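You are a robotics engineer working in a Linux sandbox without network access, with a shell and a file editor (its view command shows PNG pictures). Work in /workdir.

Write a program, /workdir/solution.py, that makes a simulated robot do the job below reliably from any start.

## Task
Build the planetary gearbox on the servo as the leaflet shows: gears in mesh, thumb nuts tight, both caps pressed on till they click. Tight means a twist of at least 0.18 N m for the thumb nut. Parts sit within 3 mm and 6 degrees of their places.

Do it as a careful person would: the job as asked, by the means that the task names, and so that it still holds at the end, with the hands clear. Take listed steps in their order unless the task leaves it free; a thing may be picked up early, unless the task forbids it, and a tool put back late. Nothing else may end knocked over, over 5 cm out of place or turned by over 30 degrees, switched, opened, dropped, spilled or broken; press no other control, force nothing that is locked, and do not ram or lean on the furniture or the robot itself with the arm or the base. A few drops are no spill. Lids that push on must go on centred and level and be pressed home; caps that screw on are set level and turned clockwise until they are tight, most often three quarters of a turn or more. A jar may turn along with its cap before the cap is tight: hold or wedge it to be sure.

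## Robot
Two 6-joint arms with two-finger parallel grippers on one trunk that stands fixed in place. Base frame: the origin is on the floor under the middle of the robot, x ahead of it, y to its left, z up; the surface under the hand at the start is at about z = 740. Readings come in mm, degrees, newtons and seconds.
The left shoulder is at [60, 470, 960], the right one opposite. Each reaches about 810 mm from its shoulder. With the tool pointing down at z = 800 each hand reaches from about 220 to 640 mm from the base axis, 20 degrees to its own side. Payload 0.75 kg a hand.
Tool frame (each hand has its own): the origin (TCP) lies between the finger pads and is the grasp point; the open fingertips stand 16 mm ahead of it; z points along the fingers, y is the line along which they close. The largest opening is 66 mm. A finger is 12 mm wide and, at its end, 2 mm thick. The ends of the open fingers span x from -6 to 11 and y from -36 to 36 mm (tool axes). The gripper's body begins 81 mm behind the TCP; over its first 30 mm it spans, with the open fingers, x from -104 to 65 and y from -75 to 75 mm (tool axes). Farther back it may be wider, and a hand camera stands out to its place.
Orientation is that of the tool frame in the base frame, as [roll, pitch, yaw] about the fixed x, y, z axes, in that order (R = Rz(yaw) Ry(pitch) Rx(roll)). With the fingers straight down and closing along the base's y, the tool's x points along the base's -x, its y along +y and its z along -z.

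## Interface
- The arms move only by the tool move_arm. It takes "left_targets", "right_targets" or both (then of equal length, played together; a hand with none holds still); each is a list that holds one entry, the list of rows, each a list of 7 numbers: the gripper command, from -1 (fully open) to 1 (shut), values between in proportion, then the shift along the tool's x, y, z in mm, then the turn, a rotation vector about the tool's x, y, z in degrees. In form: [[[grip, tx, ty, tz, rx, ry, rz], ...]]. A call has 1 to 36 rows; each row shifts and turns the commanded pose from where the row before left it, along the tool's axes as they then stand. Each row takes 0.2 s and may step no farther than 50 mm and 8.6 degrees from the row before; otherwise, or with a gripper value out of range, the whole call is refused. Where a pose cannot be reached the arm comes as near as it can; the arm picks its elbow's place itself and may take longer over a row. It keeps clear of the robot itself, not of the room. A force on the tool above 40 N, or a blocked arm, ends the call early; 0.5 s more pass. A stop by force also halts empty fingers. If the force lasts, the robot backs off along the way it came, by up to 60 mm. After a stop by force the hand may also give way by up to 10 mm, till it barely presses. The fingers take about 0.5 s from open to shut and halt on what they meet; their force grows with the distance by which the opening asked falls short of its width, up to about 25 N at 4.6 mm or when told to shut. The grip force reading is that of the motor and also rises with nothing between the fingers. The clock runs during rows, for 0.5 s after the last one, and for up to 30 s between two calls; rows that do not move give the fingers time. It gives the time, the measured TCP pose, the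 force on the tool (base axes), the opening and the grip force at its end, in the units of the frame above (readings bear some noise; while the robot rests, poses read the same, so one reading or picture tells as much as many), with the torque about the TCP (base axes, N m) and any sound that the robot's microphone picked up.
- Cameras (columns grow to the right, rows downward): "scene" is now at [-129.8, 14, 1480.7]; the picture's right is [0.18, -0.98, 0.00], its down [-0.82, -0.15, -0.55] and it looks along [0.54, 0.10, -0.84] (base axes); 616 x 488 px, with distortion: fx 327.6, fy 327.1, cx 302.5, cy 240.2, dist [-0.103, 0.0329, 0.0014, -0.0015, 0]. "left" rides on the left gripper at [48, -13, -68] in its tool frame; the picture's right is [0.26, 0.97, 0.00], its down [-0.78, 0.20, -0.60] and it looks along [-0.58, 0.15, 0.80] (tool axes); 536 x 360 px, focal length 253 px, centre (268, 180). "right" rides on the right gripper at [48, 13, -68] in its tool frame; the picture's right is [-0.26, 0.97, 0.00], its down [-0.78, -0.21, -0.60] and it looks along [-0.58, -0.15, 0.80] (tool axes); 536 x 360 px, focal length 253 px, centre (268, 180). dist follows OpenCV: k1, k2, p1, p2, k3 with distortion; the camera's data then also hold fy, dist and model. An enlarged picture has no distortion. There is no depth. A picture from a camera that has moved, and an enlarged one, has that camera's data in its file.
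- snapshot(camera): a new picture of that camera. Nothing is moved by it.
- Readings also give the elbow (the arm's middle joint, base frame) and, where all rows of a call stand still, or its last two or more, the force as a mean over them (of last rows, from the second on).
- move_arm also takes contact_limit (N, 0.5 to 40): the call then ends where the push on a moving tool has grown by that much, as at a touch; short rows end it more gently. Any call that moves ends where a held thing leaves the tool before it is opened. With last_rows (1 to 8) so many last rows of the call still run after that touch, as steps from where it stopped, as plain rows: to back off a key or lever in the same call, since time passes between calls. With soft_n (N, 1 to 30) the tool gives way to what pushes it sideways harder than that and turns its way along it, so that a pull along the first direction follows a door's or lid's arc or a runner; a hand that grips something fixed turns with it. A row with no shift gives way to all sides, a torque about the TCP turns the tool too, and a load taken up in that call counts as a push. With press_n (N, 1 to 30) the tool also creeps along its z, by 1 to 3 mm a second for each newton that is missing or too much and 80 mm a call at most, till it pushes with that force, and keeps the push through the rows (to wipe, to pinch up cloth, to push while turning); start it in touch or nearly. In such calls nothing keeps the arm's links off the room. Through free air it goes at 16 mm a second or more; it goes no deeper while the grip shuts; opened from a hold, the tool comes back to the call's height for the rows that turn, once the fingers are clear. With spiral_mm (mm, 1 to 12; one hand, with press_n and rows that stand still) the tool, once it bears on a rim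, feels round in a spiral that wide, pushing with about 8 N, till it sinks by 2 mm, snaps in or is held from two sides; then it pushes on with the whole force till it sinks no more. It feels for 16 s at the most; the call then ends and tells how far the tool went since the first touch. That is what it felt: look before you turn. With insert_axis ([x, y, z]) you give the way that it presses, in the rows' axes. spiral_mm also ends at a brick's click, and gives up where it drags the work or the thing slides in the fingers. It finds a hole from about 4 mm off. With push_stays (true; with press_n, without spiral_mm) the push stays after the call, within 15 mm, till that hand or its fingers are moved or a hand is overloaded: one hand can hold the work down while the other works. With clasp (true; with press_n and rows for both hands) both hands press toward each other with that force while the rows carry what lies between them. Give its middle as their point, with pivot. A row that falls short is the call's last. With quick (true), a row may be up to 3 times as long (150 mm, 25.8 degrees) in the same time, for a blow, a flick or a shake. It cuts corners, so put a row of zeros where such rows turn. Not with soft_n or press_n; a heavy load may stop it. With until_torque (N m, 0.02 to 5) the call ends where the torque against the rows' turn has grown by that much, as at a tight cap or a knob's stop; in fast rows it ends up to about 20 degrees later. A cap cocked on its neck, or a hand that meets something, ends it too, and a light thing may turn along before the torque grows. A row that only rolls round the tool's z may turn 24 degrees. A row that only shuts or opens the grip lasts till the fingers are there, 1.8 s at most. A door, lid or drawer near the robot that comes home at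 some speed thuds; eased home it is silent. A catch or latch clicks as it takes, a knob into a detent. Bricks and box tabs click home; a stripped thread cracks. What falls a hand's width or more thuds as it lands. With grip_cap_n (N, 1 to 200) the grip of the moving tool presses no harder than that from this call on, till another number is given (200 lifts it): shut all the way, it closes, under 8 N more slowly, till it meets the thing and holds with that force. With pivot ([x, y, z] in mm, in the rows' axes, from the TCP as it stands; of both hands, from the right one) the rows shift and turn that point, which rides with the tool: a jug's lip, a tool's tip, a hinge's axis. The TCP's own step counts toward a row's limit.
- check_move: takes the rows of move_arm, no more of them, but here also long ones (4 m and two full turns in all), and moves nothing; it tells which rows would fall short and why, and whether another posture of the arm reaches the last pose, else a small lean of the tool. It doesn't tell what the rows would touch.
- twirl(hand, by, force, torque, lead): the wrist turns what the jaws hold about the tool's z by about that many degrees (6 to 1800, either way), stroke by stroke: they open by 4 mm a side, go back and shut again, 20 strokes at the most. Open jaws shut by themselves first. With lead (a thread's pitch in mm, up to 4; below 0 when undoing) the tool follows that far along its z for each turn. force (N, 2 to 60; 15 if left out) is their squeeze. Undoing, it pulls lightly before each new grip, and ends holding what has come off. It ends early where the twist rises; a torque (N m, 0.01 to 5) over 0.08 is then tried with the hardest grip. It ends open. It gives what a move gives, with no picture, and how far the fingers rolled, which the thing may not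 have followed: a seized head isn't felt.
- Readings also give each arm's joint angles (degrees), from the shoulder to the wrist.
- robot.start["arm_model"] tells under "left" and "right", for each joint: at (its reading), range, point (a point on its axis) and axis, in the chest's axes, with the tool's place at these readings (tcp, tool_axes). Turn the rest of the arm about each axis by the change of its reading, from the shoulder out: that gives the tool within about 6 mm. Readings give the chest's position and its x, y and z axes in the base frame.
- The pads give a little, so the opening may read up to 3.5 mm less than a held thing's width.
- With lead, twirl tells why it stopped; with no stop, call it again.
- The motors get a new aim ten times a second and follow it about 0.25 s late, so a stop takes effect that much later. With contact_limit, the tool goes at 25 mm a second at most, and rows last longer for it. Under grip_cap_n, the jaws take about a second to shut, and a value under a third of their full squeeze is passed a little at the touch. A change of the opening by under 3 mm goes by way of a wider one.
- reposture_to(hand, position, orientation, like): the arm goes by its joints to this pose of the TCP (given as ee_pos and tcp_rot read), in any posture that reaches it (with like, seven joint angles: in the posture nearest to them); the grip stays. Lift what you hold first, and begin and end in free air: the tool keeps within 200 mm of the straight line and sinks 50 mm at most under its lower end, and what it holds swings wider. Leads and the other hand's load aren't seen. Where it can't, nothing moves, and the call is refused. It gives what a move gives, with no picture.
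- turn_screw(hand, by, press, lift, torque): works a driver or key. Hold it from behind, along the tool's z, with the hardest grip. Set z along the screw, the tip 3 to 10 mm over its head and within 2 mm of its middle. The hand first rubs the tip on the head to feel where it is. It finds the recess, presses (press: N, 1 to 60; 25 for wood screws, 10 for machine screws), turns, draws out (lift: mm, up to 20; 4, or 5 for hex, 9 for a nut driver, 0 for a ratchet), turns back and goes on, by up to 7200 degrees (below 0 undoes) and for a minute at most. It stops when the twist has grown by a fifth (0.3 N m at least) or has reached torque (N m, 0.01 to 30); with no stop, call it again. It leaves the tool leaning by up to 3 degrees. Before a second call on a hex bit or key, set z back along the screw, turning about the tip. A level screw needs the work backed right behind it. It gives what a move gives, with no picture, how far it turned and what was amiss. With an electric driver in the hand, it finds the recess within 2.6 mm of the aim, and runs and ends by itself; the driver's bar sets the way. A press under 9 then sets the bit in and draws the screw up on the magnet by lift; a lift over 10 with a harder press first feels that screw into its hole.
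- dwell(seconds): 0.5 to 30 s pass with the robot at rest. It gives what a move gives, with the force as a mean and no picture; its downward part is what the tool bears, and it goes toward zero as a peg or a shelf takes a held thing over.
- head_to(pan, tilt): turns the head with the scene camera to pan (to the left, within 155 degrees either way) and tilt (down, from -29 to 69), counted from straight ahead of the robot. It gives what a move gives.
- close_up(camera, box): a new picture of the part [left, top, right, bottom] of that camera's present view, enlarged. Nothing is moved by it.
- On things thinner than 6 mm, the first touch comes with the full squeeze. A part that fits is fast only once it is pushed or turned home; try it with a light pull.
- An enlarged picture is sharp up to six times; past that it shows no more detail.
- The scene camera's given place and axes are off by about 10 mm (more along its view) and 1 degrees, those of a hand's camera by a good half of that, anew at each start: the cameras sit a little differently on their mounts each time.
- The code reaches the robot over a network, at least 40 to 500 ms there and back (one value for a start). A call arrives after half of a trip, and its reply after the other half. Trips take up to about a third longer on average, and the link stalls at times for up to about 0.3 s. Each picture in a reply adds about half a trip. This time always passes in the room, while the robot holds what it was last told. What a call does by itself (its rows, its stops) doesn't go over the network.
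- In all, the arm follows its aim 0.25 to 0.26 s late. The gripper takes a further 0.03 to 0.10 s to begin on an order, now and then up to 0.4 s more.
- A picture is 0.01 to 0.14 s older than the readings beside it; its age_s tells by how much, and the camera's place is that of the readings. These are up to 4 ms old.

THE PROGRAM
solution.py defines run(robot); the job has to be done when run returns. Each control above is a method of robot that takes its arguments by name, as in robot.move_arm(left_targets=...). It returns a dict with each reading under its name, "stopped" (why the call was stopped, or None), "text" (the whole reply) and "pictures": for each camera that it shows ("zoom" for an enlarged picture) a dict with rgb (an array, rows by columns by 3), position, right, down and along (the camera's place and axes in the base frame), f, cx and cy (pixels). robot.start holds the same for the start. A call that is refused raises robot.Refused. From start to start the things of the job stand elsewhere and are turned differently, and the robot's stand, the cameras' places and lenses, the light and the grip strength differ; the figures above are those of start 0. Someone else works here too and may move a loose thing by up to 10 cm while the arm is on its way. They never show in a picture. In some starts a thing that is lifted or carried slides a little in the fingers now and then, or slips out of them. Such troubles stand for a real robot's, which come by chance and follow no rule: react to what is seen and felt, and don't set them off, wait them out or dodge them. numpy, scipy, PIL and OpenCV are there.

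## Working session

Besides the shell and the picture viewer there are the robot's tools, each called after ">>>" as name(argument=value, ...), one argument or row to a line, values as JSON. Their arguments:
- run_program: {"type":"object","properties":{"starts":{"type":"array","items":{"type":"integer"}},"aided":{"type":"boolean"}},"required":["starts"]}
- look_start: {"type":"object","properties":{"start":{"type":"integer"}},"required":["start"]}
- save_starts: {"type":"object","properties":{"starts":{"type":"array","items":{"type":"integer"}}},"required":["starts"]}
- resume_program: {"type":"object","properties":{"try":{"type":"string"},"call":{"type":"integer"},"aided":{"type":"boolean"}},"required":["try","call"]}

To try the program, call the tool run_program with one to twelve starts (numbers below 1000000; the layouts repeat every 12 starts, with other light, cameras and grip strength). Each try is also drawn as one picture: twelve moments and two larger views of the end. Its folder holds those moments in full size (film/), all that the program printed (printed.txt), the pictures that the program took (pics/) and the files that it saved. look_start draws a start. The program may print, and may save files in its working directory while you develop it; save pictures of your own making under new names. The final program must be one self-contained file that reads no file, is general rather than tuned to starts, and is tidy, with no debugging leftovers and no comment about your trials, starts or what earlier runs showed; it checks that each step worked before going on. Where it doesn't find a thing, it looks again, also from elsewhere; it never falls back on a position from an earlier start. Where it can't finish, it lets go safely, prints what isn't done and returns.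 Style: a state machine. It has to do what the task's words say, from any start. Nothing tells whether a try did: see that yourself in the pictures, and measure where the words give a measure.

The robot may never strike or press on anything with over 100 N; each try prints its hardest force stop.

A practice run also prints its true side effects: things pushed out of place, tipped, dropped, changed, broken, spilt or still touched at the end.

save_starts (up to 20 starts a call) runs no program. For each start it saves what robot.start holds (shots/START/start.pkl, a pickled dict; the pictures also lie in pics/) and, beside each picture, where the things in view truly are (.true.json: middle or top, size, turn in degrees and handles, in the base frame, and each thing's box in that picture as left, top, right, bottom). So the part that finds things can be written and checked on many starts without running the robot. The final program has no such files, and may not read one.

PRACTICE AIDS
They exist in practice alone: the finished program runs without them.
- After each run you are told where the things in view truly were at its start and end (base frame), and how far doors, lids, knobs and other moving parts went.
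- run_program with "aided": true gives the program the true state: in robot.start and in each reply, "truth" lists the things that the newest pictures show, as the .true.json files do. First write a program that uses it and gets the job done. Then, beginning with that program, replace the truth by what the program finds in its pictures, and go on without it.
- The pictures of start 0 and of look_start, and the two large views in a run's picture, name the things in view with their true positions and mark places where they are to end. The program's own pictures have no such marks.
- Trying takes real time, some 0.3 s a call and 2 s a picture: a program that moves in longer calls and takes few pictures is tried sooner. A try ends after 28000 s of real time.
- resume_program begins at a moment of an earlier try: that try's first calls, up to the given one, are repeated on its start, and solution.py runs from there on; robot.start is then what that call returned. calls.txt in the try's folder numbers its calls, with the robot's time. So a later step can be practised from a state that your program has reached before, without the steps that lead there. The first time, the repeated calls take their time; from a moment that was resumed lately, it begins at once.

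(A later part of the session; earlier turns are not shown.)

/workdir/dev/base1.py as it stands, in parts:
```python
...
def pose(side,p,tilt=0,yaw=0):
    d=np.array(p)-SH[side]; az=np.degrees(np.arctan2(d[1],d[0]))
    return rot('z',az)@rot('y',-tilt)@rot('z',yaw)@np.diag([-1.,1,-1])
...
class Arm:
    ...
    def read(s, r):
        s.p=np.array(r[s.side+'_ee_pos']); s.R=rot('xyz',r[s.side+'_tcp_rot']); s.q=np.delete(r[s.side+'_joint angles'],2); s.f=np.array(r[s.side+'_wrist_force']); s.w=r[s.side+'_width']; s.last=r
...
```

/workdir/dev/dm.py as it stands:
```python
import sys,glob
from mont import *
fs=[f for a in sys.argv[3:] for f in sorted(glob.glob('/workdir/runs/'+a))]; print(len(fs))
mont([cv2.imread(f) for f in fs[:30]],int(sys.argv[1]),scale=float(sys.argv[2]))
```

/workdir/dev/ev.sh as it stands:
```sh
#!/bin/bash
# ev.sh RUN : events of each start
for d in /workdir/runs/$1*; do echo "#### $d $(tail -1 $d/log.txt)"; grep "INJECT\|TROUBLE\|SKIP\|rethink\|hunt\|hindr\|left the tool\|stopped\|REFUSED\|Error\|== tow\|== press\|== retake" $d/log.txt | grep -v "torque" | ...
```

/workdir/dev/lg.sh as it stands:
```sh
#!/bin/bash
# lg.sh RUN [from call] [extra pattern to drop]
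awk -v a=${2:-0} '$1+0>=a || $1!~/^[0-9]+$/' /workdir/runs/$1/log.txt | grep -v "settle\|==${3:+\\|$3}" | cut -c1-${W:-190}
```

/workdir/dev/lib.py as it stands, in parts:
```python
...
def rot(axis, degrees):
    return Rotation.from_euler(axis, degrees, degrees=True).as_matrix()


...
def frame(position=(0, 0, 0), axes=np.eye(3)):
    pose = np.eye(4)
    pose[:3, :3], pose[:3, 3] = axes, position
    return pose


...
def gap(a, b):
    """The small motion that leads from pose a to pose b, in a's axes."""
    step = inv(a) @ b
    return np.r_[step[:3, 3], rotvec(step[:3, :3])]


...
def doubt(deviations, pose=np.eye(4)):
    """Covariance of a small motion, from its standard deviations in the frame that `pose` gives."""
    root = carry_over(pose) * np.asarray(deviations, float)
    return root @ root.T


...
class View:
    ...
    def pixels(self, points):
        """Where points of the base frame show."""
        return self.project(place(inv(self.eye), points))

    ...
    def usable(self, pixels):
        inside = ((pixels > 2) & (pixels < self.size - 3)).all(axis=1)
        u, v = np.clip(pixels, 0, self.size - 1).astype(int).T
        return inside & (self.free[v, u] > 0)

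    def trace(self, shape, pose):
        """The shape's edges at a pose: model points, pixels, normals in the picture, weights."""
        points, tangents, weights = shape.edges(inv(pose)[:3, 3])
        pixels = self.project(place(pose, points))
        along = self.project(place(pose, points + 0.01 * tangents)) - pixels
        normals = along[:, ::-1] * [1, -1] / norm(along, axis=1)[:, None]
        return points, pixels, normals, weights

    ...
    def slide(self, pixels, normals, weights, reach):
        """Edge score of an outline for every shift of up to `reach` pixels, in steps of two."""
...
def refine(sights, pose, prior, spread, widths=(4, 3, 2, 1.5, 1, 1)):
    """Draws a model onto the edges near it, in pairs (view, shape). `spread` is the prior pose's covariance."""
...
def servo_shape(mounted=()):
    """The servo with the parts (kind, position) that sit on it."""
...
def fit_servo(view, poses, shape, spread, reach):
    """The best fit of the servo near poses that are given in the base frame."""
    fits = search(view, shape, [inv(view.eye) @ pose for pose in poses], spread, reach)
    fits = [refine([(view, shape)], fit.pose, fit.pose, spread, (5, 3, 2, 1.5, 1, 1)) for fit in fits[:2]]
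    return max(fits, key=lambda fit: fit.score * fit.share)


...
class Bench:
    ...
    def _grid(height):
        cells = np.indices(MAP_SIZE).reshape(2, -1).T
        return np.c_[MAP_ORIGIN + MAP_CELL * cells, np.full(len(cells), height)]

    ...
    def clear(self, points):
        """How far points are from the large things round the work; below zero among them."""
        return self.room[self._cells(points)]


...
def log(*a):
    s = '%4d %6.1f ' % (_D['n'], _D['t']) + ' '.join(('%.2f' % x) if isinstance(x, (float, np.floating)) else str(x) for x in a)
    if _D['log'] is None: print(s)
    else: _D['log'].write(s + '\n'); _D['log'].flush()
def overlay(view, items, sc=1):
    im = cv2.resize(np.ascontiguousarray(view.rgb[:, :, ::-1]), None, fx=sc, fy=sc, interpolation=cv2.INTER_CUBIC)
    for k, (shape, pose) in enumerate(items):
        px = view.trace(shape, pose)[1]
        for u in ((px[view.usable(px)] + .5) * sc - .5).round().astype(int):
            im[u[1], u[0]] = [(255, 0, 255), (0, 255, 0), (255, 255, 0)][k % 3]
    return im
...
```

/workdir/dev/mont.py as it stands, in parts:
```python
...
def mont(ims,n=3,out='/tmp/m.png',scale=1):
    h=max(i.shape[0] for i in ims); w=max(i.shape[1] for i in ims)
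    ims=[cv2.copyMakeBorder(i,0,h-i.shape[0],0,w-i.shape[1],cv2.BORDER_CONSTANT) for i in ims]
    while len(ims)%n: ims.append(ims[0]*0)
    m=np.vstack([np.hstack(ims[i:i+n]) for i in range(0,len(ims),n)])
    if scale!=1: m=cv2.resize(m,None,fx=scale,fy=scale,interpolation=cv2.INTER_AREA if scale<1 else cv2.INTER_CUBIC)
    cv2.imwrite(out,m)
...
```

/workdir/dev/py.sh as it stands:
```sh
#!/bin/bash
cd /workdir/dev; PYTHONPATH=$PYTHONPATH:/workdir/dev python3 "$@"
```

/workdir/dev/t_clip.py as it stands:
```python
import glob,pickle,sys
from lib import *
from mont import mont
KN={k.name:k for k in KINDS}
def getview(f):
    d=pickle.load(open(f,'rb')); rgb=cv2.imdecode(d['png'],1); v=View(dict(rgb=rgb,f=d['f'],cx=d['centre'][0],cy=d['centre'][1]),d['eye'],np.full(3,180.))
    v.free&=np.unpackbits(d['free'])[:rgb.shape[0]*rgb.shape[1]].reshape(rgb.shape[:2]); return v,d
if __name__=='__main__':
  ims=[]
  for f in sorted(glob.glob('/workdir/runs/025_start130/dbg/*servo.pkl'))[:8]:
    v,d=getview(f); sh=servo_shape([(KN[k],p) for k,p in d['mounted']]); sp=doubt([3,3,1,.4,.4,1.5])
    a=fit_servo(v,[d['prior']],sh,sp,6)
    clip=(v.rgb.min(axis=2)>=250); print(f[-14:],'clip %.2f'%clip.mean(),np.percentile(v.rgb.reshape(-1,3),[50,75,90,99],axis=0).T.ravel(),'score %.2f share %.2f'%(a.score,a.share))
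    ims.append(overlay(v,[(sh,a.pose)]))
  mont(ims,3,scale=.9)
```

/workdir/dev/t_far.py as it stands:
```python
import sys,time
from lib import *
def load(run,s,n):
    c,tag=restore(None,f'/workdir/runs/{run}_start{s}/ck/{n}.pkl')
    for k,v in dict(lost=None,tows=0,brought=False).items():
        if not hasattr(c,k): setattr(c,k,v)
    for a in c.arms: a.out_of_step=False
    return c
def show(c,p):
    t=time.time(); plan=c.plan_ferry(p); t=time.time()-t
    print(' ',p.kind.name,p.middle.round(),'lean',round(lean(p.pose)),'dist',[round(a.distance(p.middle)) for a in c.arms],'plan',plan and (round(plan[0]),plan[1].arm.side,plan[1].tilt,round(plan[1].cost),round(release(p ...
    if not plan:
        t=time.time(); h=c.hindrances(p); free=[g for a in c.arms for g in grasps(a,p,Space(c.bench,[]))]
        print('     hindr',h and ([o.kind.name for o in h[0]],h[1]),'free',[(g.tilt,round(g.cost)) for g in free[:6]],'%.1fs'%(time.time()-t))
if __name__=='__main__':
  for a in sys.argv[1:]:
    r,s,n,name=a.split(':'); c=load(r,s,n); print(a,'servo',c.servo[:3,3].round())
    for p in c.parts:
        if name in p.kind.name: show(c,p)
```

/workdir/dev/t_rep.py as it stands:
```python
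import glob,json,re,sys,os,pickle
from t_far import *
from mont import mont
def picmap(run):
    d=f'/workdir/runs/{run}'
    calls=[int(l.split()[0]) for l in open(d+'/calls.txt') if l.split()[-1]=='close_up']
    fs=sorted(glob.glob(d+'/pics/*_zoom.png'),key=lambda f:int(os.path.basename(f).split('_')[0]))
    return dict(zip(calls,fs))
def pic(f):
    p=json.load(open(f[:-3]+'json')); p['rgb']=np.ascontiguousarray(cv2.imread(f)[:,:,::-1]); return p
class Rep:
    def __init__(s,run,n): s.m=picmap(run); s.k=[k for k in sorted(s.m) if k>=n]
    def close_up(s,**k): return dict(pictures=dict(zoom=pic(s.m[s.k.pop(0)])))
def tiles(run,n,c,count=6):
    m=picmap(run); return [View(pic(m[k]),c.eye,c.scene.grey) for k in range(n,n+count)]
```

View /tmp/m.png

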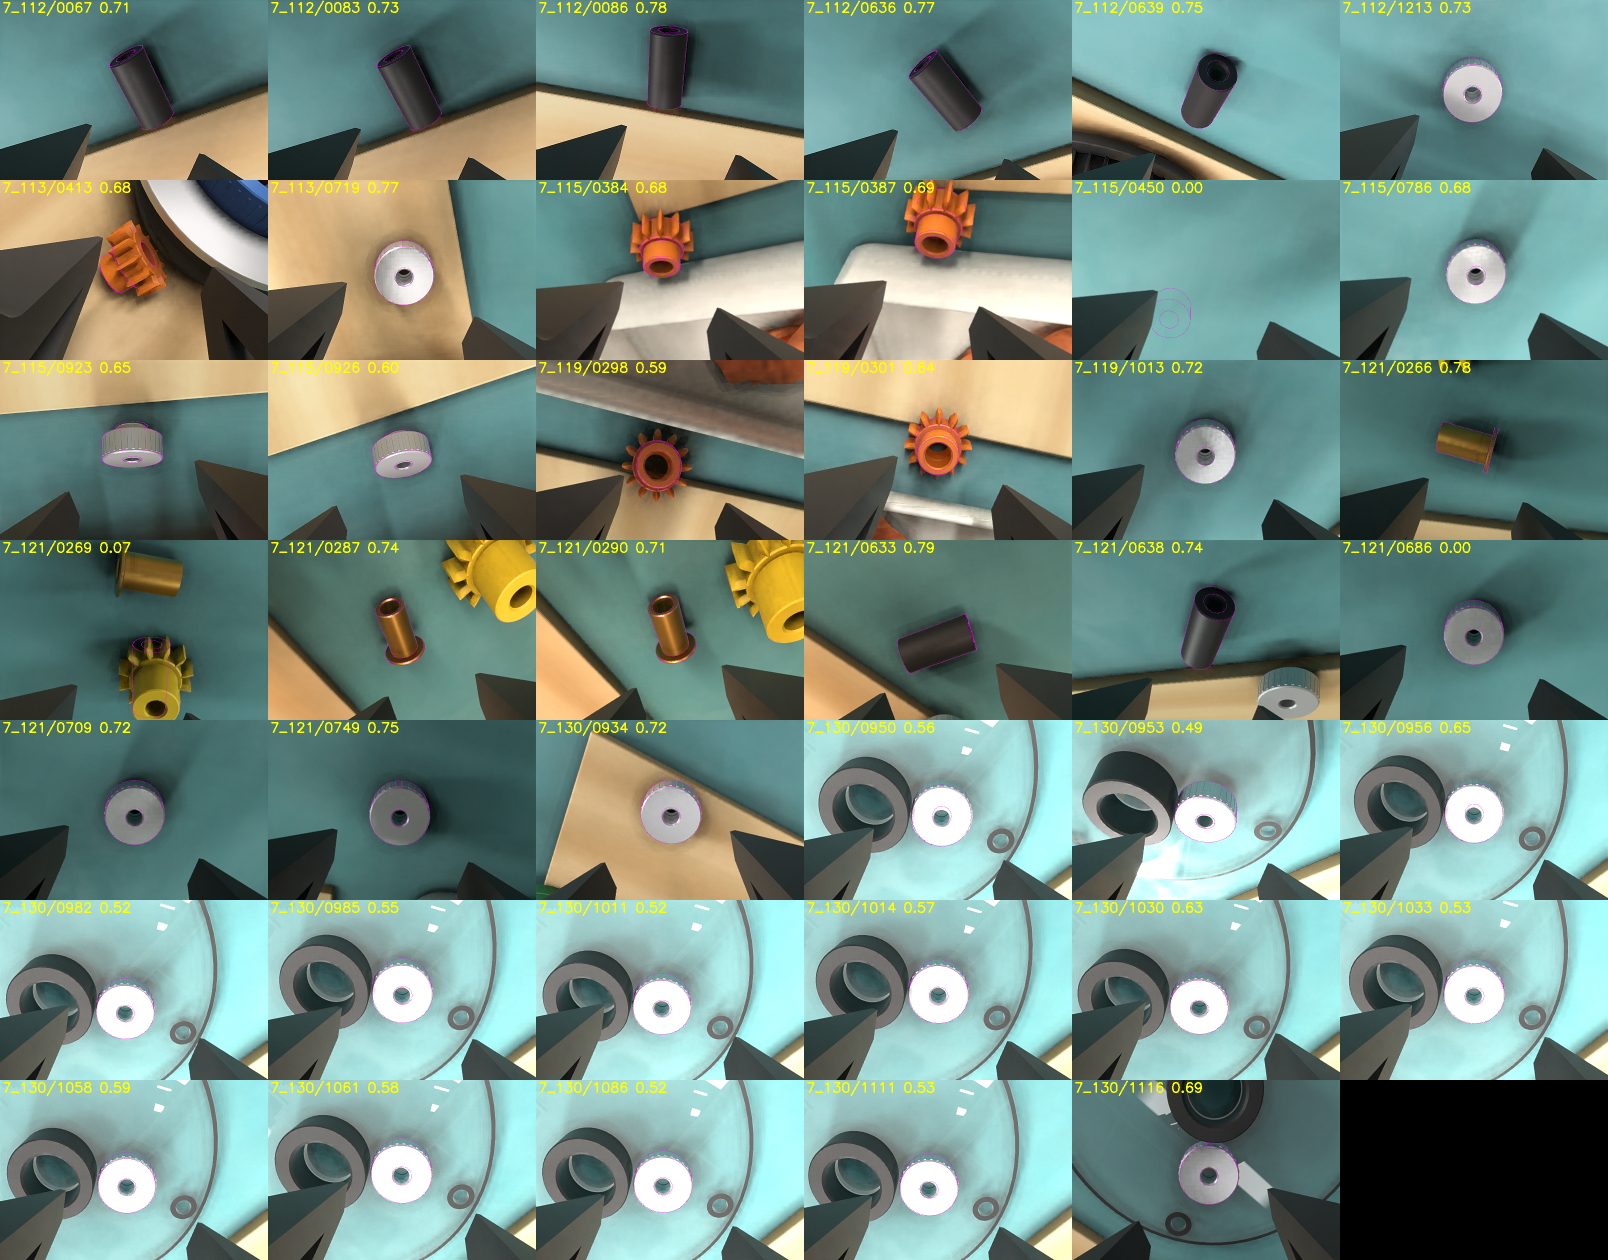

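```bash
cd /workdir/runs; grep -A22 "^52[5-8] move_arm" 027_start130/replies.txt | grep -v "left_\|chest\|head\|^--" | cut -c1-330 | head -48; grep -A22 "^429 move_arm" 021_start12/replies.txt | grep -v "left_\|chest\|head\|^--" | cut -c1-330 | head -12; grep -h -A3 "inspect cover" 02*/log.txt | grep -c "inspect cover"; sed -n '/^ 518/,/^ 527/p' 027_start130/log.txt | cut -c1-170
```

```text
525 move_arm {'right_targets': [[[-0.52, 7.06, 0.41, 4.17, -0.04, 1.05, 0.46], [-0.52, -0.0, -0.0, 0.0, 0.0, 0.0, 0.0]]]}
time_s: 803.5
right_ee_pos: [592.0, -67.4, 771.0]
right_tcp_rot: [-177.2, 23.3, -140.3]
right_wrist_force: [6.4, 4.2, -2.0]
right_moment: [0.0, 0.07, 0.02]
right_width: 49.6
right_grasp_force: 0.0
right_joint angles: [37.7, 65.6, 0.0, 39.1, -2.6, 52.1, -0.3]
right_elbow: [294.7, -287.9, 1032.6]
right joints allow a turn about the tool's z of: [170.0, -170.0]
526 move_arm {'right_targets': [[[1.0, 0.0, -0.0, 0.0, -0.0, 0.0, 0.0], [1.0, 0.0, 0.0, -0.0, -0.0, 0.0, 0.0]]]}
time_s: 804.6
right_ee_pos: [591.6, -67.8, 770.7]
right_tcp_rot: [-177.1, 23.4, -140.3]
right_wrist_force: [6.1, 4.1, -0.5]
right_mean force: [5.99, 4.69, -0.69]
right_moment: [-0.09, 0.04, 0.02]
right_width: 34.9
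right_grasp_force: 32.7
right_joint angles: [37.7, 65.2, 0.0, 39.8, -2.6, 51.6, -0.3]
right_elbow: [295.3, -287.0, 1031.1]
right joints allow a turn about the tool's z of: [170.0, -170.0]
527 move_arm {'right_targets': [[[1.0, 1.06, -0.31, -10.45, -0.02, 0.43, -0.3], [1.0, -2.5, -0.49, -10.77, 0.01, 0.02, -0.04], [1.0, -2.49, -0.5, -10.77, 0.01, 0.02, -0.04], [1.0, -2.49, -0.51, -10.77, 0.02, 0.02, -0.03], [1.0, -1.62, -0.34, -6.91, 0.01, 0.01, 0.01], [1.0, -0.61, -0.13, -2.71, 0.0, 0.0, -0.04], [1.0, -0.26, -0.0
time_s: 806.8
right_ee_pos: [583.2, -73.7, 824.1]
right_tcp_rot: [-177.0, 23.1, -139.9]
right_wrist_force: [1.0, 0.6, -0.4]
right_moment: [-0.04, 0.07, 0.01]
right_width: 0.0
right_grasp_force: 19.4
right_joint angles: [37.8, 57.4, 0.0, 45.0, -2.5, 54.5, -0.8]
right_elbow: [284.7, -296.5, 1072.1]
right joints allow a turn about the tool's z of: [170.0, -170.0]
stopped in row 8 (right hand): the held thing left the tool; the commanded pose is now the measured one
time_s: 807.9
right_ee_pos: [583.2, -73.7, 824.0]
right_tcp_rot: [-177.0, 23.1, -139.9]
right_wrist_force: [0.1, 0.3, 0.2]
right_mean force: [1.04, 0.77, 0.4]
right_moment: [-0.06, 0.07, 0.02]
right_width: 0.0
right_grasp_force: 18.6
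right_joint angles: [37.8, 57.4, 0.0, 45.0, -2.5, 54.5, -0.8]
right_elbow: [284.7, -296.5, 1072.1]
left joints allow a turn about the tool's z of: [170.0, -170.0]
429 move_arm {'right_targets': [[[1.0, -7.34, 0.46, -24.23, -0.02, -0.51, -0.02], [1.0, -1.64, 0.19, -10.62, -0.01, 0.04, -0.38], [1.0, -1.64, 0.18, -10.62, -0.01, 0.04, -0.01], [1.0, -1.64, 0.19, -10.62, -0.01, 0.04, -0.07], [1.0, -1.07, 0.98, -6.7, -0.25, 0.02, 0.21], [1.0, -0.41, 0.06, -2.74, -0.0, 0.01, -0.0], [1.0, -0.17, 0
time_s: 709.1
right_ee_pos: [598.5, -145.7, 823.3]
right_tcp_rot: [178.8, 22.1, -150.0]
right_wrist_force: [-0.9, -0.8, -0.5]
right_moment: [0.04, 0.0, 0.0]
right_width: 0.0
right_grasp_force: 26.2
right_joint angles: [30.8, 50.5, 0.0, 58.3, 1.2, 49.2, -0.1]
right_elbow: [293.2, -331.7, 1103.4]
right joints allow a turn about the tool's z of: [170.0, -170.0]
stopped in row 8 (right hand): the held thing left the tool; the commanded pose is now the measured one
22
 518  795.1 inspect cover 0.90 moved [0.56 0.55 1.43] lean 0.23 z 0.85 ('gearbox c', [595.0, -66.0, 760.0], 0, -90.0)
 519  796.7    settle [-0.03 -0.88 -2.56] 0.29 [ 0.01 -0.08 -0.34  0.21  0.38 -0.36] [ 1  1 -1 -1 -1  1]
 520  798.2    settle [-1.97 -2.34 -2.06] 0.48 [ 0.01  0.42 -1.12  0.21  0.26 -0.08] [ 1  1 -1  1  1 -1]
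 521  799.2    settle [-2.6  -0.97 -2.12] 0.52 [-0.02  0.3  -0.9  -0.18  0.17  0.34] [ 1  1 -1  1  1 -1]
 522  800.2    settle [-1.02 -1.43 -1.74] 0.64 [ 0.08 -0.16  0.13 -0.15 -0.51  0.52] [-1  1 -1  1  1 -1]
 523  801.5    settle [-0.67 -1.03 -2.01] 0.36 [ 0.08 -0.16  0.03 -0.18 -0.21  0.14] [ 1 -1  1  1 -1 -1]
 524  802.5    settle [1.43 1.59 2.53] 0.63 [ 0.07 -0.02  0.39 -0.41  0.09  0.62] [ 1 -1 -1  1 -1 -1]
 525  803.5    settle [-1.19 -0.67 -0.78] 0.25 [-0.01  0.36 -0.85 -0.03  0.42 -0.22] [ 1 -1  1  1 -1  1]
 526  804.6 gripped 34.90 32.70 [ 2.19  0.06  0.19  0.03 -0.04  0.23]
 527  806.8   >> move_arm stopped in row 8 (right hand): the held thing left the tool; the commanded pose is now the measured one
```

```bash
cd /workdir/dev; W=230 ./lg.sh 027_start112 662 | head -14; W=230 ./lg.sh 027_start119 1080 | head -22; grep -h " seated " ../runs/02[57]*/log.txt | awk '{k=$4; s=($4=="cover")?$5:$6; print k, s}' | sort -k1,1 -k2,2n | awk '{a[$1]=a[$1]" "$2} END {for(k in a) print k, substr(a[k],1,120)}'; python3 dm.py 4 0.7 '027_start11[29]/dbg/[01][60][89][1256]_se*.jpg'
```

```text
 665 1264.0 load 0.75 0.53 shift [-0.39  0.18 -0.47 -0.75 -0.33  0.08] pose [ 0.01 -0.01 -1.    0.16  0.48 34.08]
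 666 1264.0 servo 0.63 0.33 shift [-0.76 -0.71  1.54  0.11  0.25 -1.01]
 668 1269.8 lower spacer sleeve 81.28 0.00 foot [ 0.53  0.6  80.49] lean 0.11 [ 1.2 -0.2  0.5] 13.70
 669 1272.1 lower spacer sleeve 71.49 0.00 foot [-0.31  0.1  70.29] lean 0.12 [ 1.7 -0.2  0.8] 13.70
 670 1274.4 lower spacer sleeve 61.29 0.00 foot [ 2.01 -1.05 67.8 ] lean 0.82 [ 0.7  0.7 13. ] 13.70
 671 1281.3 lower spacer sleeve 61.80 1.20 foot [ 0.61 -0.61 67.56] lean 0.58 [ 4.5 -2.9  1.8] 13.70
 672 1288.2 lower spacer sleeve 61.56 2.40 foot [ 1.67  3.67 61.66] lean 0.31 [ 4.4 -3.4 -1. ] 13.70
 673 1290.5 lower spacer sleeve 52.66 0.00 foot [ 4.29  3.76 57.67] lean 0.67 [0.2 1.4 7. ] 13.70
 674 1297.4 lower spacer sleeve 51.67 1.20 foot [ 4.61  5.99 53.65] lean 0.57 [ 5.9 -1.8 -2.2] 13.70
 675 1299.8 lower spacer sleeve 44.65 0.00 foot [ 6.21  6.75 50.42] lean 1.03 [3.  0.6 6.7] 13.70
 676 1306.8 lower spacer sleeve 44.42 1.20 foot [ 6.32  7.66 48.46] lean 0.76 [ 4.  -0.7 -1.6] 13.70
 677 1313.8 lower spacer sleeve 42.46 2.40 foot [ 6.17  7.65 46.86] lean 0.70 [ 7.2 -1.6  0.1] 13.70
 678 1320.6 lower spacer sleeve 40.86 3.60 foot [ 3.25  3.65 42.98] lean 0.23 [ 2.4 -0.6 -1.1] 13.70
 681 1324.3 servo 0.66 0.49 shift [-1.25 -2.04  0.33  0.37  0.77  3.13]
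1082 1617.6 tighten [0.18 0.3  0.31] [ 0.1 -1.1 -0.1] 24.70
1086 1621.1 nut 78.50 0.69 [ 0.39 -0.58 -0.76] [('gearbox s', [467.0, 199.0, 794.0], 0, -86.0)] []
1091 1628.2 tighten [0.1  0.41 0.26] [ 5.3 -2.1  0.2] 24.80
1095 1632.1 servo 0.52 0.28 shift [ 3.77 -1.06  0.48 -0.4   0.24  1.19]
1096 1632.1 seated thumb nut 0.09 -61.39 0.41 [-0.25  0.25 -1.77] 0.18
1096 1632.1 [('gearbox s', [467.0, 199.0, 794.0], 0, -85.0)] [('thumb nut', [484.0, -183.0, 756.0], 0, 146.0), ('thumb nut', [428.0, 92.0, 756.0], 0, 144.0)]
1096 1632.1 TROUBLE the thumb nut is not on its post
1102 1640.9 track servo 0.70 1.00 [ 1.03  0.3  -1.48 -0.15  0.14  4.19]
1103 1640.9 board 0.94 1.00 [540.4  122.94 746.32] 0.15
1109 1640.9 survey encoder[ 334. -100.  746.] 0.93; thumb n[ 482. -183.  753.] 0.72; thumb n[426.  93. 753.] 0.64;
1112 1649.8 servo 0.60 0.77 shift [-0.36 -0.29  0.74  0.05  0.19  4.2 ]
1113 1649.8 hunt 0.56 54.36 [493.4  255.06 828.96] 10.18 [('thumb nut', [484.0, -183.0, 756.0], 0, 146.0), ('thumb nut', [428.0, 92.0, 756.0], 0, 144.0)]
1116 1666.5 servo 0.62 0.88 shift [0.05 0.46 0.8  0.03 0.33 0.04]
1117 1666.5 hunt 0.74 136.88 [492.71 257.89 830.41] 2.24 [('thumb nut', [484.0, -183.0, 756.0], 0, 146.0), ('thumb nut', [428.0, 92.0, 756.0], 0, 144.0)]
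1117 1666.5 grasp left thumb nut [492.71 257.89 830.41] -71.09 0 4.00 line_up
1120 1682.6 inspect thumb nut 0.53 moved [-0.03 -1.6   1.05] lean 4.32 z 77.92
1124 1688.8 gripped 25.00 31.90 [-0.7  -0.04  1.11  0.04  0.17 -0.14]
1127 1698.4   >> move_arm stopped in row 30 (left hand): the held thing left the tool; the commanded pose is now the measured one
1127 1698.4 TROUBLE the left arm was stopped on its way
1133 1707.6 track servo 0.66 1.00 [ 2.16 11.51 -2.86  0.45  0.05  0.48]
1135 1707.6 find servo 0.66 1.00 [465.92 211.03 743.92] 5.10
1138 1717.1 servo 0.50 0.46 shift [-4.91 -0.43  1.71  0.93  0.55  3.  ]
spacer  0.18 0.35 0.62 0.66 0.69 0.72 0.73 0.73 0.74 0.74 0.75 0.77 0.78 0.79 0.79 0.81 0.82 0.83 0.83 0.84 0.85 0.85 0.85 0.85
encoder  0.19 0.33 0.36 0.76 0.77 0.79 0.79 0.79 0.80 0.81 0.81 0.81 0.82 0.83 0.85
ring  0.55 0.82 0.83 0.84 0.84 0.86 0.86 0.86 0.87 0.88 0.88 0.89 0.89 0.89 0.90 0.90 0.92 0.93
magnet  0.26 0.38 0.74 0.74 0.75 0.77 0.77 0.78 0.78 0.78 0.78 0.78 0.78 0.79 0.82 0.82 0.82 0.82 0.83 0.86
thumb  0.09 0.10 0.18 0.41 0.62 0.62 0.64 0.64 0.66 0.66 0.66 0.68 0.68 0.70 0.72 0.72 0.73
flanged  0.14 0.16 0.26 0.27 0.59 0.61 0.66 0.66 0.67 0.67 0.67 0.67 0.67 0.67 0.68 0.69 0.69 0.69 0.69 0.69 0.70 0.70 0.70 0.70
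sun  0.64 0.68 0.68 0.69 0.69 0.69 0.71 0.71 0.72 0.72 0.74 0.75 0.75
planet  0.16 0.16 0.19 0.26 0.28 0.52 0.53 0.55 0.55 0.57 0.59 0.60 0.60 0.61 0.62 0.62 0.63 0.63 0.63 0.63 0.63 0.64 0.64 0.64
cover  0.30 0.83 0.85 0.85 0.86 0.87 0.87
5
```

View /tmp/m.png

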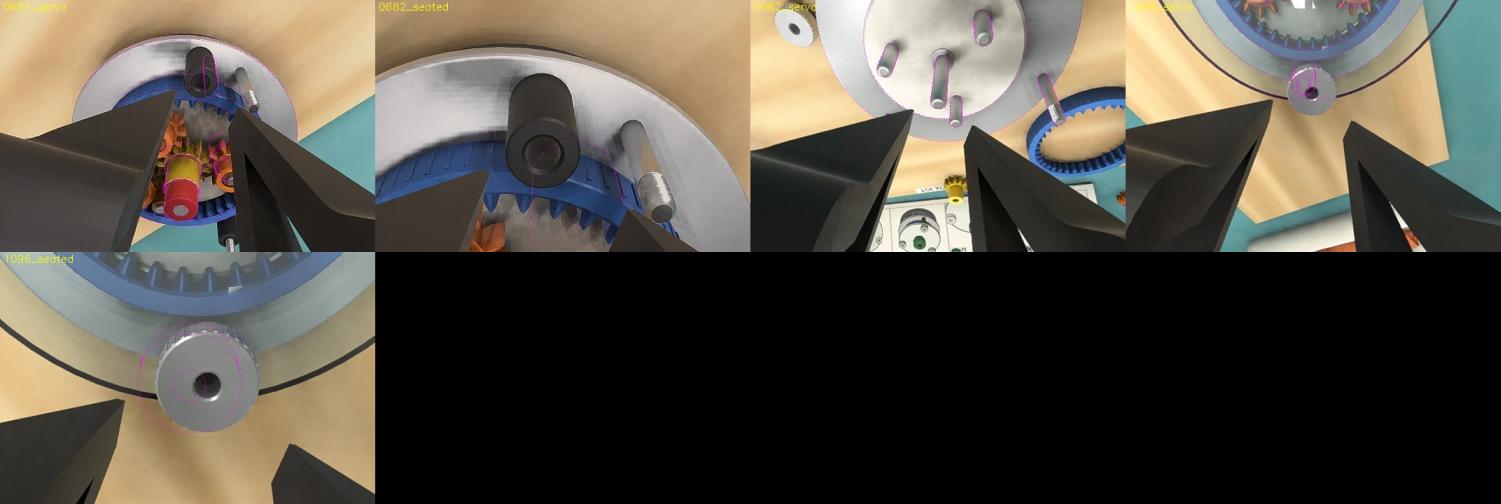

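```bash
cd /workdir/dev; W=200 ./lg.sh 027_start112 598 | grep "servo\|shifted\|drag\|gearbox" | head -24; cat src/50_calib.py | sed -n 1,30p; grep -h shifted ../runs/02[57]*/log.txt | sed 's/\[(.ring.*//' | cut -c1-150
```

```text
 601 1138.5 servo 0.67 0.54 shift [-0.69  0.09  0.36  0.2  -0.1   0.03]
 602 1138.5 [('gearbox s', [459.0, 210.0, 794.0], 0, -90.0)] [('spacer sl', [378.0, 218.0, 747.0], 90, 108.0), ('spacer sl', [492.0, 265.0, 808.0], 0, 93.0), ('spacer sl', [395.0, 210.0, 808.0], 0, -6
 605 1146.2 servo 0.67 0.75 shift [-0.16 -0.68  1.27  0.02 -0.26 -0.3 ]
 614 1170.2 drag [45.56 12.84  0.  ] [49.41 13.93  0.  ] [36.54 -0.59  0.  ] [-12.5   3.    7.1]
 615 1172.3 drag [45.56 12.84  0.  ] [57.22 25.54  0.  ] [38.56 -0.47  0.  ] [-14.7  -0.7   6.4]
 616 1174.4 drag [45.56 12.84  0.  ] [63.75 37.93  0.  ] [49.95  9.57 -0.  ] [-5.5 -5.8  2.2]
 616 1174.4 shifted [45.56 12.84  0.  ] [49.95  9.57 -0.  ] [-5.5 -5.8  2.2] [('gearbox s', [508.0, 221.0, 794.0], 0, -101.0)] [('ring gear', [508.0, 221.0, 802.0], 0, 152.0)]
 621 1182.0 servo 0.52 0.75 shift [-1.18  1.93 -0.36  0.16  0.18 -0.27]
 626 1193.0 track servo 0.60 1.00 [-1.23  0.    1.39  0.22  0.42 -6.7 ]
 666 1264.0 servo 0.63 0.33 shift [-0.76 -0.71  1.54  0.11  0.25 -1.01]
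 681 1324.3 servo 0.66 0.49 shift [-1.25 -2.04  0.33  0.37  0.77  3.13]
 682 1324.3 [('gearbox s', [504.0, 218.0, 794.0], 0, -106.0)] [('spacer sl', [540.0, 166.0, 808.0], 0, -174.0), ('spacer sl', [549.0, 262.0, 808.0], 0, 78.0), ('spacer sl', [442.0, 235.0, 808.0], 0, -
 690 1340.9 track servo 0.55 1.00 [-0.    0.79 -0.27  0.32  0.43 -3.71]
 700 1355.4 servo 0.74 0.86 shift [ -0.19  -0.28   1.3    0.06   0.26 -17.  ]
 704 1372.3 servo 0.68 0.88 shift [-0.04  0.5   0.88  0.18  0.47 -0.17]
 724 1412.3 INJECT spacer sleeve [526.42 152.11 864.77] servo dist 64.71 lean 0.46
 731 1424.6 track servo 0.74 1.00 [-0.17 -0.37 -0.88  0.12  0.46 -1.28]
 734 1431.3 servo 0.68 0.67 shift [-1.55 -1.82  1.14  0.22  0.51 -1.38]
 735 1431.3 [('gearbox s', [503.0, 217.0, 794.0], 0, -107.0)] [('spacer sl', [519.0, 125.0, 757.0], 90, 177.0), ('spacer sl', [549.0, 260.0, 808.0], 0, 76.0), ('spacer sl', [442.0, 236.0, 808.0], 0, -
 742 1444.2 track servo 0.75 1.00 [-0.24  0.5  -0.55  0.1   0.51  0.09]
 752 1459.3 servo 0.73 0.88 shift [-0.29 -0.74  1.14 -0.02  0.19  0.03]
 756 1475.1 servo 0.69 0.90 shift [-0.31  0.76  0.9   0.1   0.46 -0.14]
 772 1512.2 servo 0.70 0.70 shift [ 1.09 -0.3   1.41  0.01  0.28 -0.03]
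 781 1540.1 drag [ -0.95 122.62   0.  ] [ -0.98 126.62   0.  ] [ -7.24 101.19   0.  ] [ 3.8 -8.6 -2. ]
# ---------------------------------------------------------------- calibration

MOUNT_DOUBT = [4, 4, 8, 0.5, 0.5, 0.5]
SCENE_DOUBT = [8, 8, 16, 1, 1, 1]
OFFSET_DOUBT = np.array([1, 1.5, 1.5, 3, 2.5, 2.5])


def scaled(pose, factor):
    """A pose in a camera's axes, moved along its line of sight."""
    return frame(pose[:3, 3] * factor, pose[:3, :3])


def fit_fingers(sights, mount):
    """The tool's pose in the camera's axes, from pictures of the open and the half shut fingers."""
    prior, spread = inv(mount), doubt(MOUNT_DOUBT, mount)
    view, shape = sights[0]
    leads = search(view, shape, [scaled(prior, factor) for factor in np.arange(0.76, 1.27, 0.03)], spread, 14, keep=8)
    fits = [refine(sights, lead.pose, prior, spread, (8, 6, 4, 3, 2, 1.5, 1, 1)) for lead in leads]
    return max(fits, key=lambda fit: fit.score)


def fit_servo(view, poses, shape, spread, reach):
    """The best fit of the servo near poses that are given in the base frame."""
    fits = search(view, shape, [inv(view.eye) @ pose for pose in poses], spread, reach)
    fits = [refine([(view, shape)], fit.pose, fit.pose, spread, (5, 3, 2, 1.5, 1, 1)) for fit in fits[:2]]
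    return max(fits, key=lambda fit: fit.score * fit.share)


def plate_colour(view, servo):
    """The colour that the servo's grey plate has in a picture."""
  61  126.4 shifted [-57.81  69.17   0.  ] [-59.96  71.85   0.  ] [ 7.3 -3.9 -5.1] [('gearbox s', [482.0, 190.0, 795.0], 2, -61.0)] 
  62  104.8 shifted [-59.67  50.05   0.  ] [-62.71  49.95   0.  ] [ 7.2 -5.5 -6.8] [('gearbox s', [479.0, 170.0, 794.0], 0, -94.0)] 
  65  116.4 shifted [-6.99 25.25  0.  ] [-3.25 27.98  0.  ] [-10.7   0.5  -0.3] [('gearbox s', [480.0, 166.0, 794.0], 1, 83.0)] 
 170  292.4 shifted [-5.17 58.31  0.  ] [-0.89 60.39  0.  ] [-8.4 -1.9 -0.3] [('gearbox s', [479.0, 226.0, 794.0], 1, 83.0)] 
  89  154.5 shifted [-52.58  62.82   0.  ] [-57.27  60.45   0.  ] [ 6.3 -6.4 -6.4] [('gearbox s', [484.0, 181.0, 794.0], 1, -92.0)] 
  77  126.0 shifted [-46.8   67.07   0.  ] [-48.31  64.26   0.  ] [-10.8  -0.4   3.7] [('gearbox s', [493.0, 185.0, 794.0], 1, -93.0)] 
  76  137.9 shifted [-56.47  47.71   0.  ] [-59.34  48.76   0.  ] [ 8.5 -5.8 -6.3] [('gearbox s', [482.0, 169.0, 794.0], 0, -90.0)] 
 759 1355.9 shifted [ 48.8  -43.44   0.  ] [ 52.23 -40.89   0.  ] [ 7.7  3.6 -5.5] [('gearbox s', [529.0, 136.0, 794.0], 1, -90.0)] 
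  76  145.9 shifted [-72.09  60.41   0.  ] [-75.62  62.21   0.  ] [ 7.1 -5.  -6. ] [('gearbox s', [475.0, 181.0, 794.0], 0, -90.0)] 
  61  110.5 shifted [-66.91  47.27   0.  ] [-69.77  49.73   0.  ] [ 7.3 -4.5 -7. ] [('gearbox s', [471.0, 169.0, 794.0], 0, -92.0)] 
  61  109.9 shifted [-32.76  32.45   0.  ] [-35.09  34.21   0.  ] [ 6.8 -5.8 -5.8] [('gearbox s', [467.0, 150.0, 794.0], 0, 11.0)] 
 459  763.7 shifted [57.59 83.97  0.  ] [36.81 53.41 -0.  ] [-11.5  -4.1   0.2] [('gearbox s', [504.0, 203.0, 794.0], 0, 13.0)] 
  76  139.4 shifted [-42.09  61.13   0.  ] [-46.59  58.09   0.  ] [ 7.  -6.6 -5.8] [('gearbox s', [485.0, 170.0, 794.0], 0, -93.0)] 
 817 1466.9 shifted [ 32.43 -53.84   0.  ] [ 41.17 -48.42   0.  ] [ 9.3  1.7 -5.3] [('gearbox s', [527.0, 128.0, 794.0], 1, -90.0)] 
  91  167.4 shifted [-66.92  47.13   0.  ] [-69.21  48.37   0.  ] [ 7.7 -5.1 -5.8] [('gearbox s', [472.0, 167.0, 795.0], 1, -94.0)] 
  79  125.1 shifted [-62.81  52.19   0.  ] [-63.88  54.35   0.  ] [ 7.2 -5.8 -4. ] [('gearbox s', [479.0, 172.0, 796.0], 3, -87.0)] 
 111  210.7 shifted [-78.62  93.71   0.  ] [-83.17  91.1    0.  ] [ 7.5 -5.  -6. ] [('gearbox s', [458.0, 210.0, 794.0], 0, -90.0)] 
 616 1174.4 shifted [45.56 12.84  0.  ] [49.95  9.57 -0.  ] [-5.5 -5.8  2.2] [('gearbox s', [508.0, 221.0, 794.0], 0, -101.0)] 
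 782 1542.3 shifted [ -0.95 122.62   0.  ] [  0.67 125.09   0.  ] [-2.2 -5.1  0.2] [('gearbox s', [503.0, 342.0, 794.0], 0, -82.0)] 
 812 1601.5 shifted [ 39.   -33.85   0.  ] [ 46.54 -10.52  -0.  ] [-9.2 12.2  5.2] [('gearbox s', [548.0, 333.0, 794.0], 0, -87.0)] 
 943 1841.0 shifted [-11.94  11.06   0.  ] [-14.63   6.17   0.  ] [ 4.4 -6.3  2.4] [('gearbox s', [535.0, 338.0, 794.0], 0, -86.0)] 
 966 1875.9 shifted [-11.91  10.72   0.  ] [-13.88  10.69  -0.  ] [ 3.3 -6.5  5. ] [('gearbox s', [521.0, 349.0, 794.0], 0, -85.0)] 
1246 2392.0 shifted [  -5.96 -213.74    0.  ] [  -5.26 -215.4     0.  ] [ 1.2  8.2 -0.6] [('gearbox s', [518.0, 140.0, 796.0], 4, -90.0)] 
  62  106.2 shifted [-77.79  65.55   0.  ] [-81.06  65.76   0.  ] [ 6.8 -6.  -5.3] [('gearbox s', [460.0, 186.0, 794.0], 0, -92.0)] 
 952 1521.6 shifted [ 67.55 -56.7    0.  ] [ 71.79 -55.19  -0.  ] [-3.4  9.4 -1. ] [('gearbox s', [525.0, 138.0, 794.0], 0, -102.0)] 
 104  183.2 shifted [ -0.17 122.03   0.  ] [ -1.25 125.61   0.  ] [-5.7 -2.8  0.9] [('gearbox s', [483.0, 263.0, 794.0], 0, 79.0)] 
 220  377.2 shifted [-14.12   9.21   0.  ] [-15.89   7.23   0.  ] [ 7.9 -6.2 -4.4] [('gearbox s', [467.0, 270.0, 794.0], 0, 78.0)] 
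1011 1738.3 shifted [  20.53 -134.37    0.  ] [  20.63 -136.3    -0.  ] [ 8.3  1.7 -5.5] [('gearbox s', [482.0, 137.0, 795.0], 1, 83.0)] 
  77  126.9 shifted [-72.21  72.36   0.  ] [-75.15  71.12   0.  ] [ 6.1 -5.4 -5.2] [('gearbox s', [467.0, 192.0, 794.0], 0, -91.0)] 
1356 2066.1 shifted [ 63.75 -86.68   0.  ] [ 71.2  -80.53   0.  ] [-5.9 12.4  3. ] [('gearbox s', [528.0, 141.0, 794.0], 0, -75.0)] 
  84  164.4 shifted [-81.4  173.96   0.  ] [-83.55 176.98   0.  ] [-10.7   0.4   3.7] [('gearbox s', [465.0, 296.0, 794.0], 0, -91.0)] 
 246  465.7 shifted [ 17.25 -37.88   0.  ] [ 20.1  -33.07   0.  ] [-5.   8.5 -2.6] [('gearbox s', [486.0, 265.0, 794.0], 0, -101.0)] 
 935 1750.4 shifted [  31.01 -128.62    0.  ] [  43.65 -112.12    0.  ] [-2.8 11.3  0. ] [('gearbox s', [529.0, 160.0, 794.0], 1, -113.0)] 
 966 1806.5 shifted [-11.13 -18.18   0.  ] [-1.55  0.26  0.  ] [-3.3 12.1  0.9] [('gearbox s', [528.0, 161.0, 794.0], 1, -112.0)] 
 997 1860.8 shifted [-10.56 -18.99   0.  ] [-0.13  0.43  0.  ] [-5.7 13.5  1.8] [('gearbox s', [530.0, 163.0, 794.0], 0, -111.0)] 
  91  146.5 shifted [-79.22  79.04   0.  ] [-82.72  78.42   0.  ] [ 6.6 -5.6 -6.6] [('gearbox s', [459.0, 198.0, 794.0], 0, -93.0)] 
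1175 1738.0 shifted [ 66.34 -66.99   0.  ] [ 75.25 -56.95   0.  ] [-4.5 13.8  3.4] [('gearbox s', [528.0, 146.0, 795.0], 2, -114.0)] 
1206 1784.5 shifted [ -6.86 -13.15   0.  ] [-2.38 -9.1   0.  ] [-0.7 10.2 -0.2] [('gearbox s', [527.0, 140.0, 794.0], 0, -115.0)] 
```

```bash
cd /workdir/dev; cat > /tmp/t.py <<'E'
from t_rep import *
from t_clip import getview,KN
rng=np.random.default_rng(0)
fs=sorted(glob.glob('/workdir/runs/02[57]_start*/dbg/*_servo.pkl')); fs=[fs[i] for i in rng.permutation(len(fs))[:130]]+glob.glob('/workdir/runs/027_start112/dbg/06[268][16]_servo.pkl')+['/workdir/runs/027_start119/dbg/1095_servo.pkl']
def scan(view,shape,pose):
    yaws=np.arange(-30,31,1.5); sc=[]
    for y in yaws:
        _,px,nm,w=view.trace(shape,pose@frame(axes=rot('z',y)))
        sc.append(view.slide(px[::2],nm[::2],w[::2],1)[0].max())
    return yaws,np.array(sc)
out=[]
for f in fs:
    v,d=getview(f); sh=servo_shape([(KN[k],p) for k,p in d['mounted']]); base=d['poses'][0]
    sp=doubt([3,3,1,.4,.4,1.5]); t=time.time()
    f0=refine([(v,sh)],base,base,sp,(2,1.5,1,1))
    res=[]
    for dy in (0,rng.choice([-1,1])*rng.uniform(4,24)):
        pri=v.eye@base@frame(rng.normal(0,1,3)*[1,1,0],rot('z',dy))
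        a=fit_servo(v,[pri],sh,sp,6)
        b=fit_servo(v,[v.eye@a.pose@frame(axes=rot('z',y)) for y in range(-30,31,2)],sh,sp,3)
        res+=[dy,gap(base,a.pose)[5],gap(base,b.pose)[5],b.evidence-a.evidence,b.score-a.score]
    out.append(res)
    if abs(res[2])>1.2 or abs(res[7])>1.5: print(f[14:-10],len(d['mounted']),'sc %.2f sh %.2f'%(f0.score,f0.share),np.round(res,2),'%.1fs'%(time.time()-t))
o=np.array(out); print('plain recovers',(abs(o[:,6])<1.5).mean(),'scan',(abs(o[:,7])<1.5).mean()); bad=(abs(o[:,6])>1.5)&(abs(o[:,7])<1.5); print(np.percentile(o[bad,8],[0,5,25,50]),np.percentile(o[bad,9],[0,5,25,50]))
E
./py.sh /tmp/t.py
```

```text
025_start120/dbg/0331 9 sc 0.64 sh 0.55 [ 0.    0.05  3.7  18.    0.04 14.2  16.03  3.71 58.22  0.07] 4.1s
027_start112/dbg/0817 10 sc 0.54 sh 0.71 [ 0.    2.61 16.99 99.68  0.07 14.98 16.98 16.98 -0.35 -0.  ] 4.9s
027_start112/dbg/0802 10 sc 0.54 sh 0.70 [  0.     0.42  25.46 149.6    0.1   10.14  11.34  25.48 118.8    0.07] 5.6s
027_start112/dbg/0666 10 sc 0.64 sh 0.33 [  0.    -0.19  -8.74  97.34   0.11 -20.69 -16.09  -8.74  99.     0.17] 4.1s
027_start112/dbg/0681 10 sc 0.67 sh 0.49 [  0.     0.16 -17.15 105.72   0.04 -23.92 -20.14 -17.15 104.48   0.11] 4.4s
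027_start112/dbg/0621 10 sc 0.52 sh 0.75 [  0.     0.03 -10.1  196.     0.15 -10.4  -10.11 -10.11   0.04   0.  ] 4.5s
plain recovers 0.09701492537313433 scan 0.9552238805970149
[ 18.3   62.79 122.42 174.4 ] [0.03 0.08 0.13 0.18]
```

```bash
cd /workdir/dev; W=130 ./ev.sh 027_start119 | head -12; cat > /tmp/t.py <<'E'
from t_rep import *
L=open('/workdir/runs/027_start119/log.txt').read()
ns=[int(n) for n in re.findall(r'\n *(\d+) +[\d.]+ survey',L)]; print(ns)
n=[x for x in ns if x>345][0]; cks=sorted(int(os.path.basename(f)[:-4]) for f in glob.glob('/workdir/runs/027_start119/ck/*.pkl'))
c=load('027',119,max(x for x in cks if x<n)); V=tiles('027_start119',n-6,c,7); ims=[]
B=c.bench
for v in V[:3]:
    im=overlay(v,[]); g=B._grid(B.table); m=(np.abs(B.clear(g))<1.1)
    px=v.pixels(g[m]); px=px[v.usable(px)].round().astype(int); im[px[:,1],px[:,0]]=(0,0,255)
    for x in (150,200,250):
        px=v.pixels(np.array([[x,y,740.] for y in range(-400,600,5)])); px=px[v.usable(px)].round().astype(int); im[px[:,1],px[:,0]]=(0,255,255)
    ims.append(im)
mont(ims,3,scale=.85); print([round(float(B.clear(np.array([x,200.,740])))) for x in range(150,260,10)])
E
./py.sh /tmp/t.py
```

```text
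#### /workdir/runs/027_start119 1412 2147.3 real 4002 s, cpu 261 s
180  INJECT flanged bush [428.78 128.78 872.66] servo dist 72.94 lean 0.13
180  TROUBLE test drop
191  TROUBLE the flanged bush is not on its post
256  INJECT planet gear [299.62 243.93 871.65] servo dist 173.89 lean 0.51
256  TROUBLE test drop
298  rethink the planet gear lies otherwise than it seemed
314  INJECT planet gear [453.06 236.78 869.78] servo dist 47.36 lean 1.69
314  TROUBLE test drop
325  TROUBLE the planet gear is not on its post
343  hunt 0.13 4.86 [453.21 157.74 795.71] 85.42 [('planet ge', [498.0, 191.0, 809.0], 0, 173.0), ('planet ge', [185.0, 198.0, 757
347  hunt 0.11 3.90 [447.75 225.54 796.79] 87.41 [('planet ge', [498.0, 191.0, 809.0], 0, 173.0), ('planet ge', [185.0, 198.0, 757
[50, 94, 206, 270, 339, 398, 469, 477, 547, 555, 625, 633, 703, 711, 965, 1109, 1152, 1221, 1270, 1341, 1373]
[-68, -58, -48, -38, -28, -18, -8, 4, 14, 24, 34]
```

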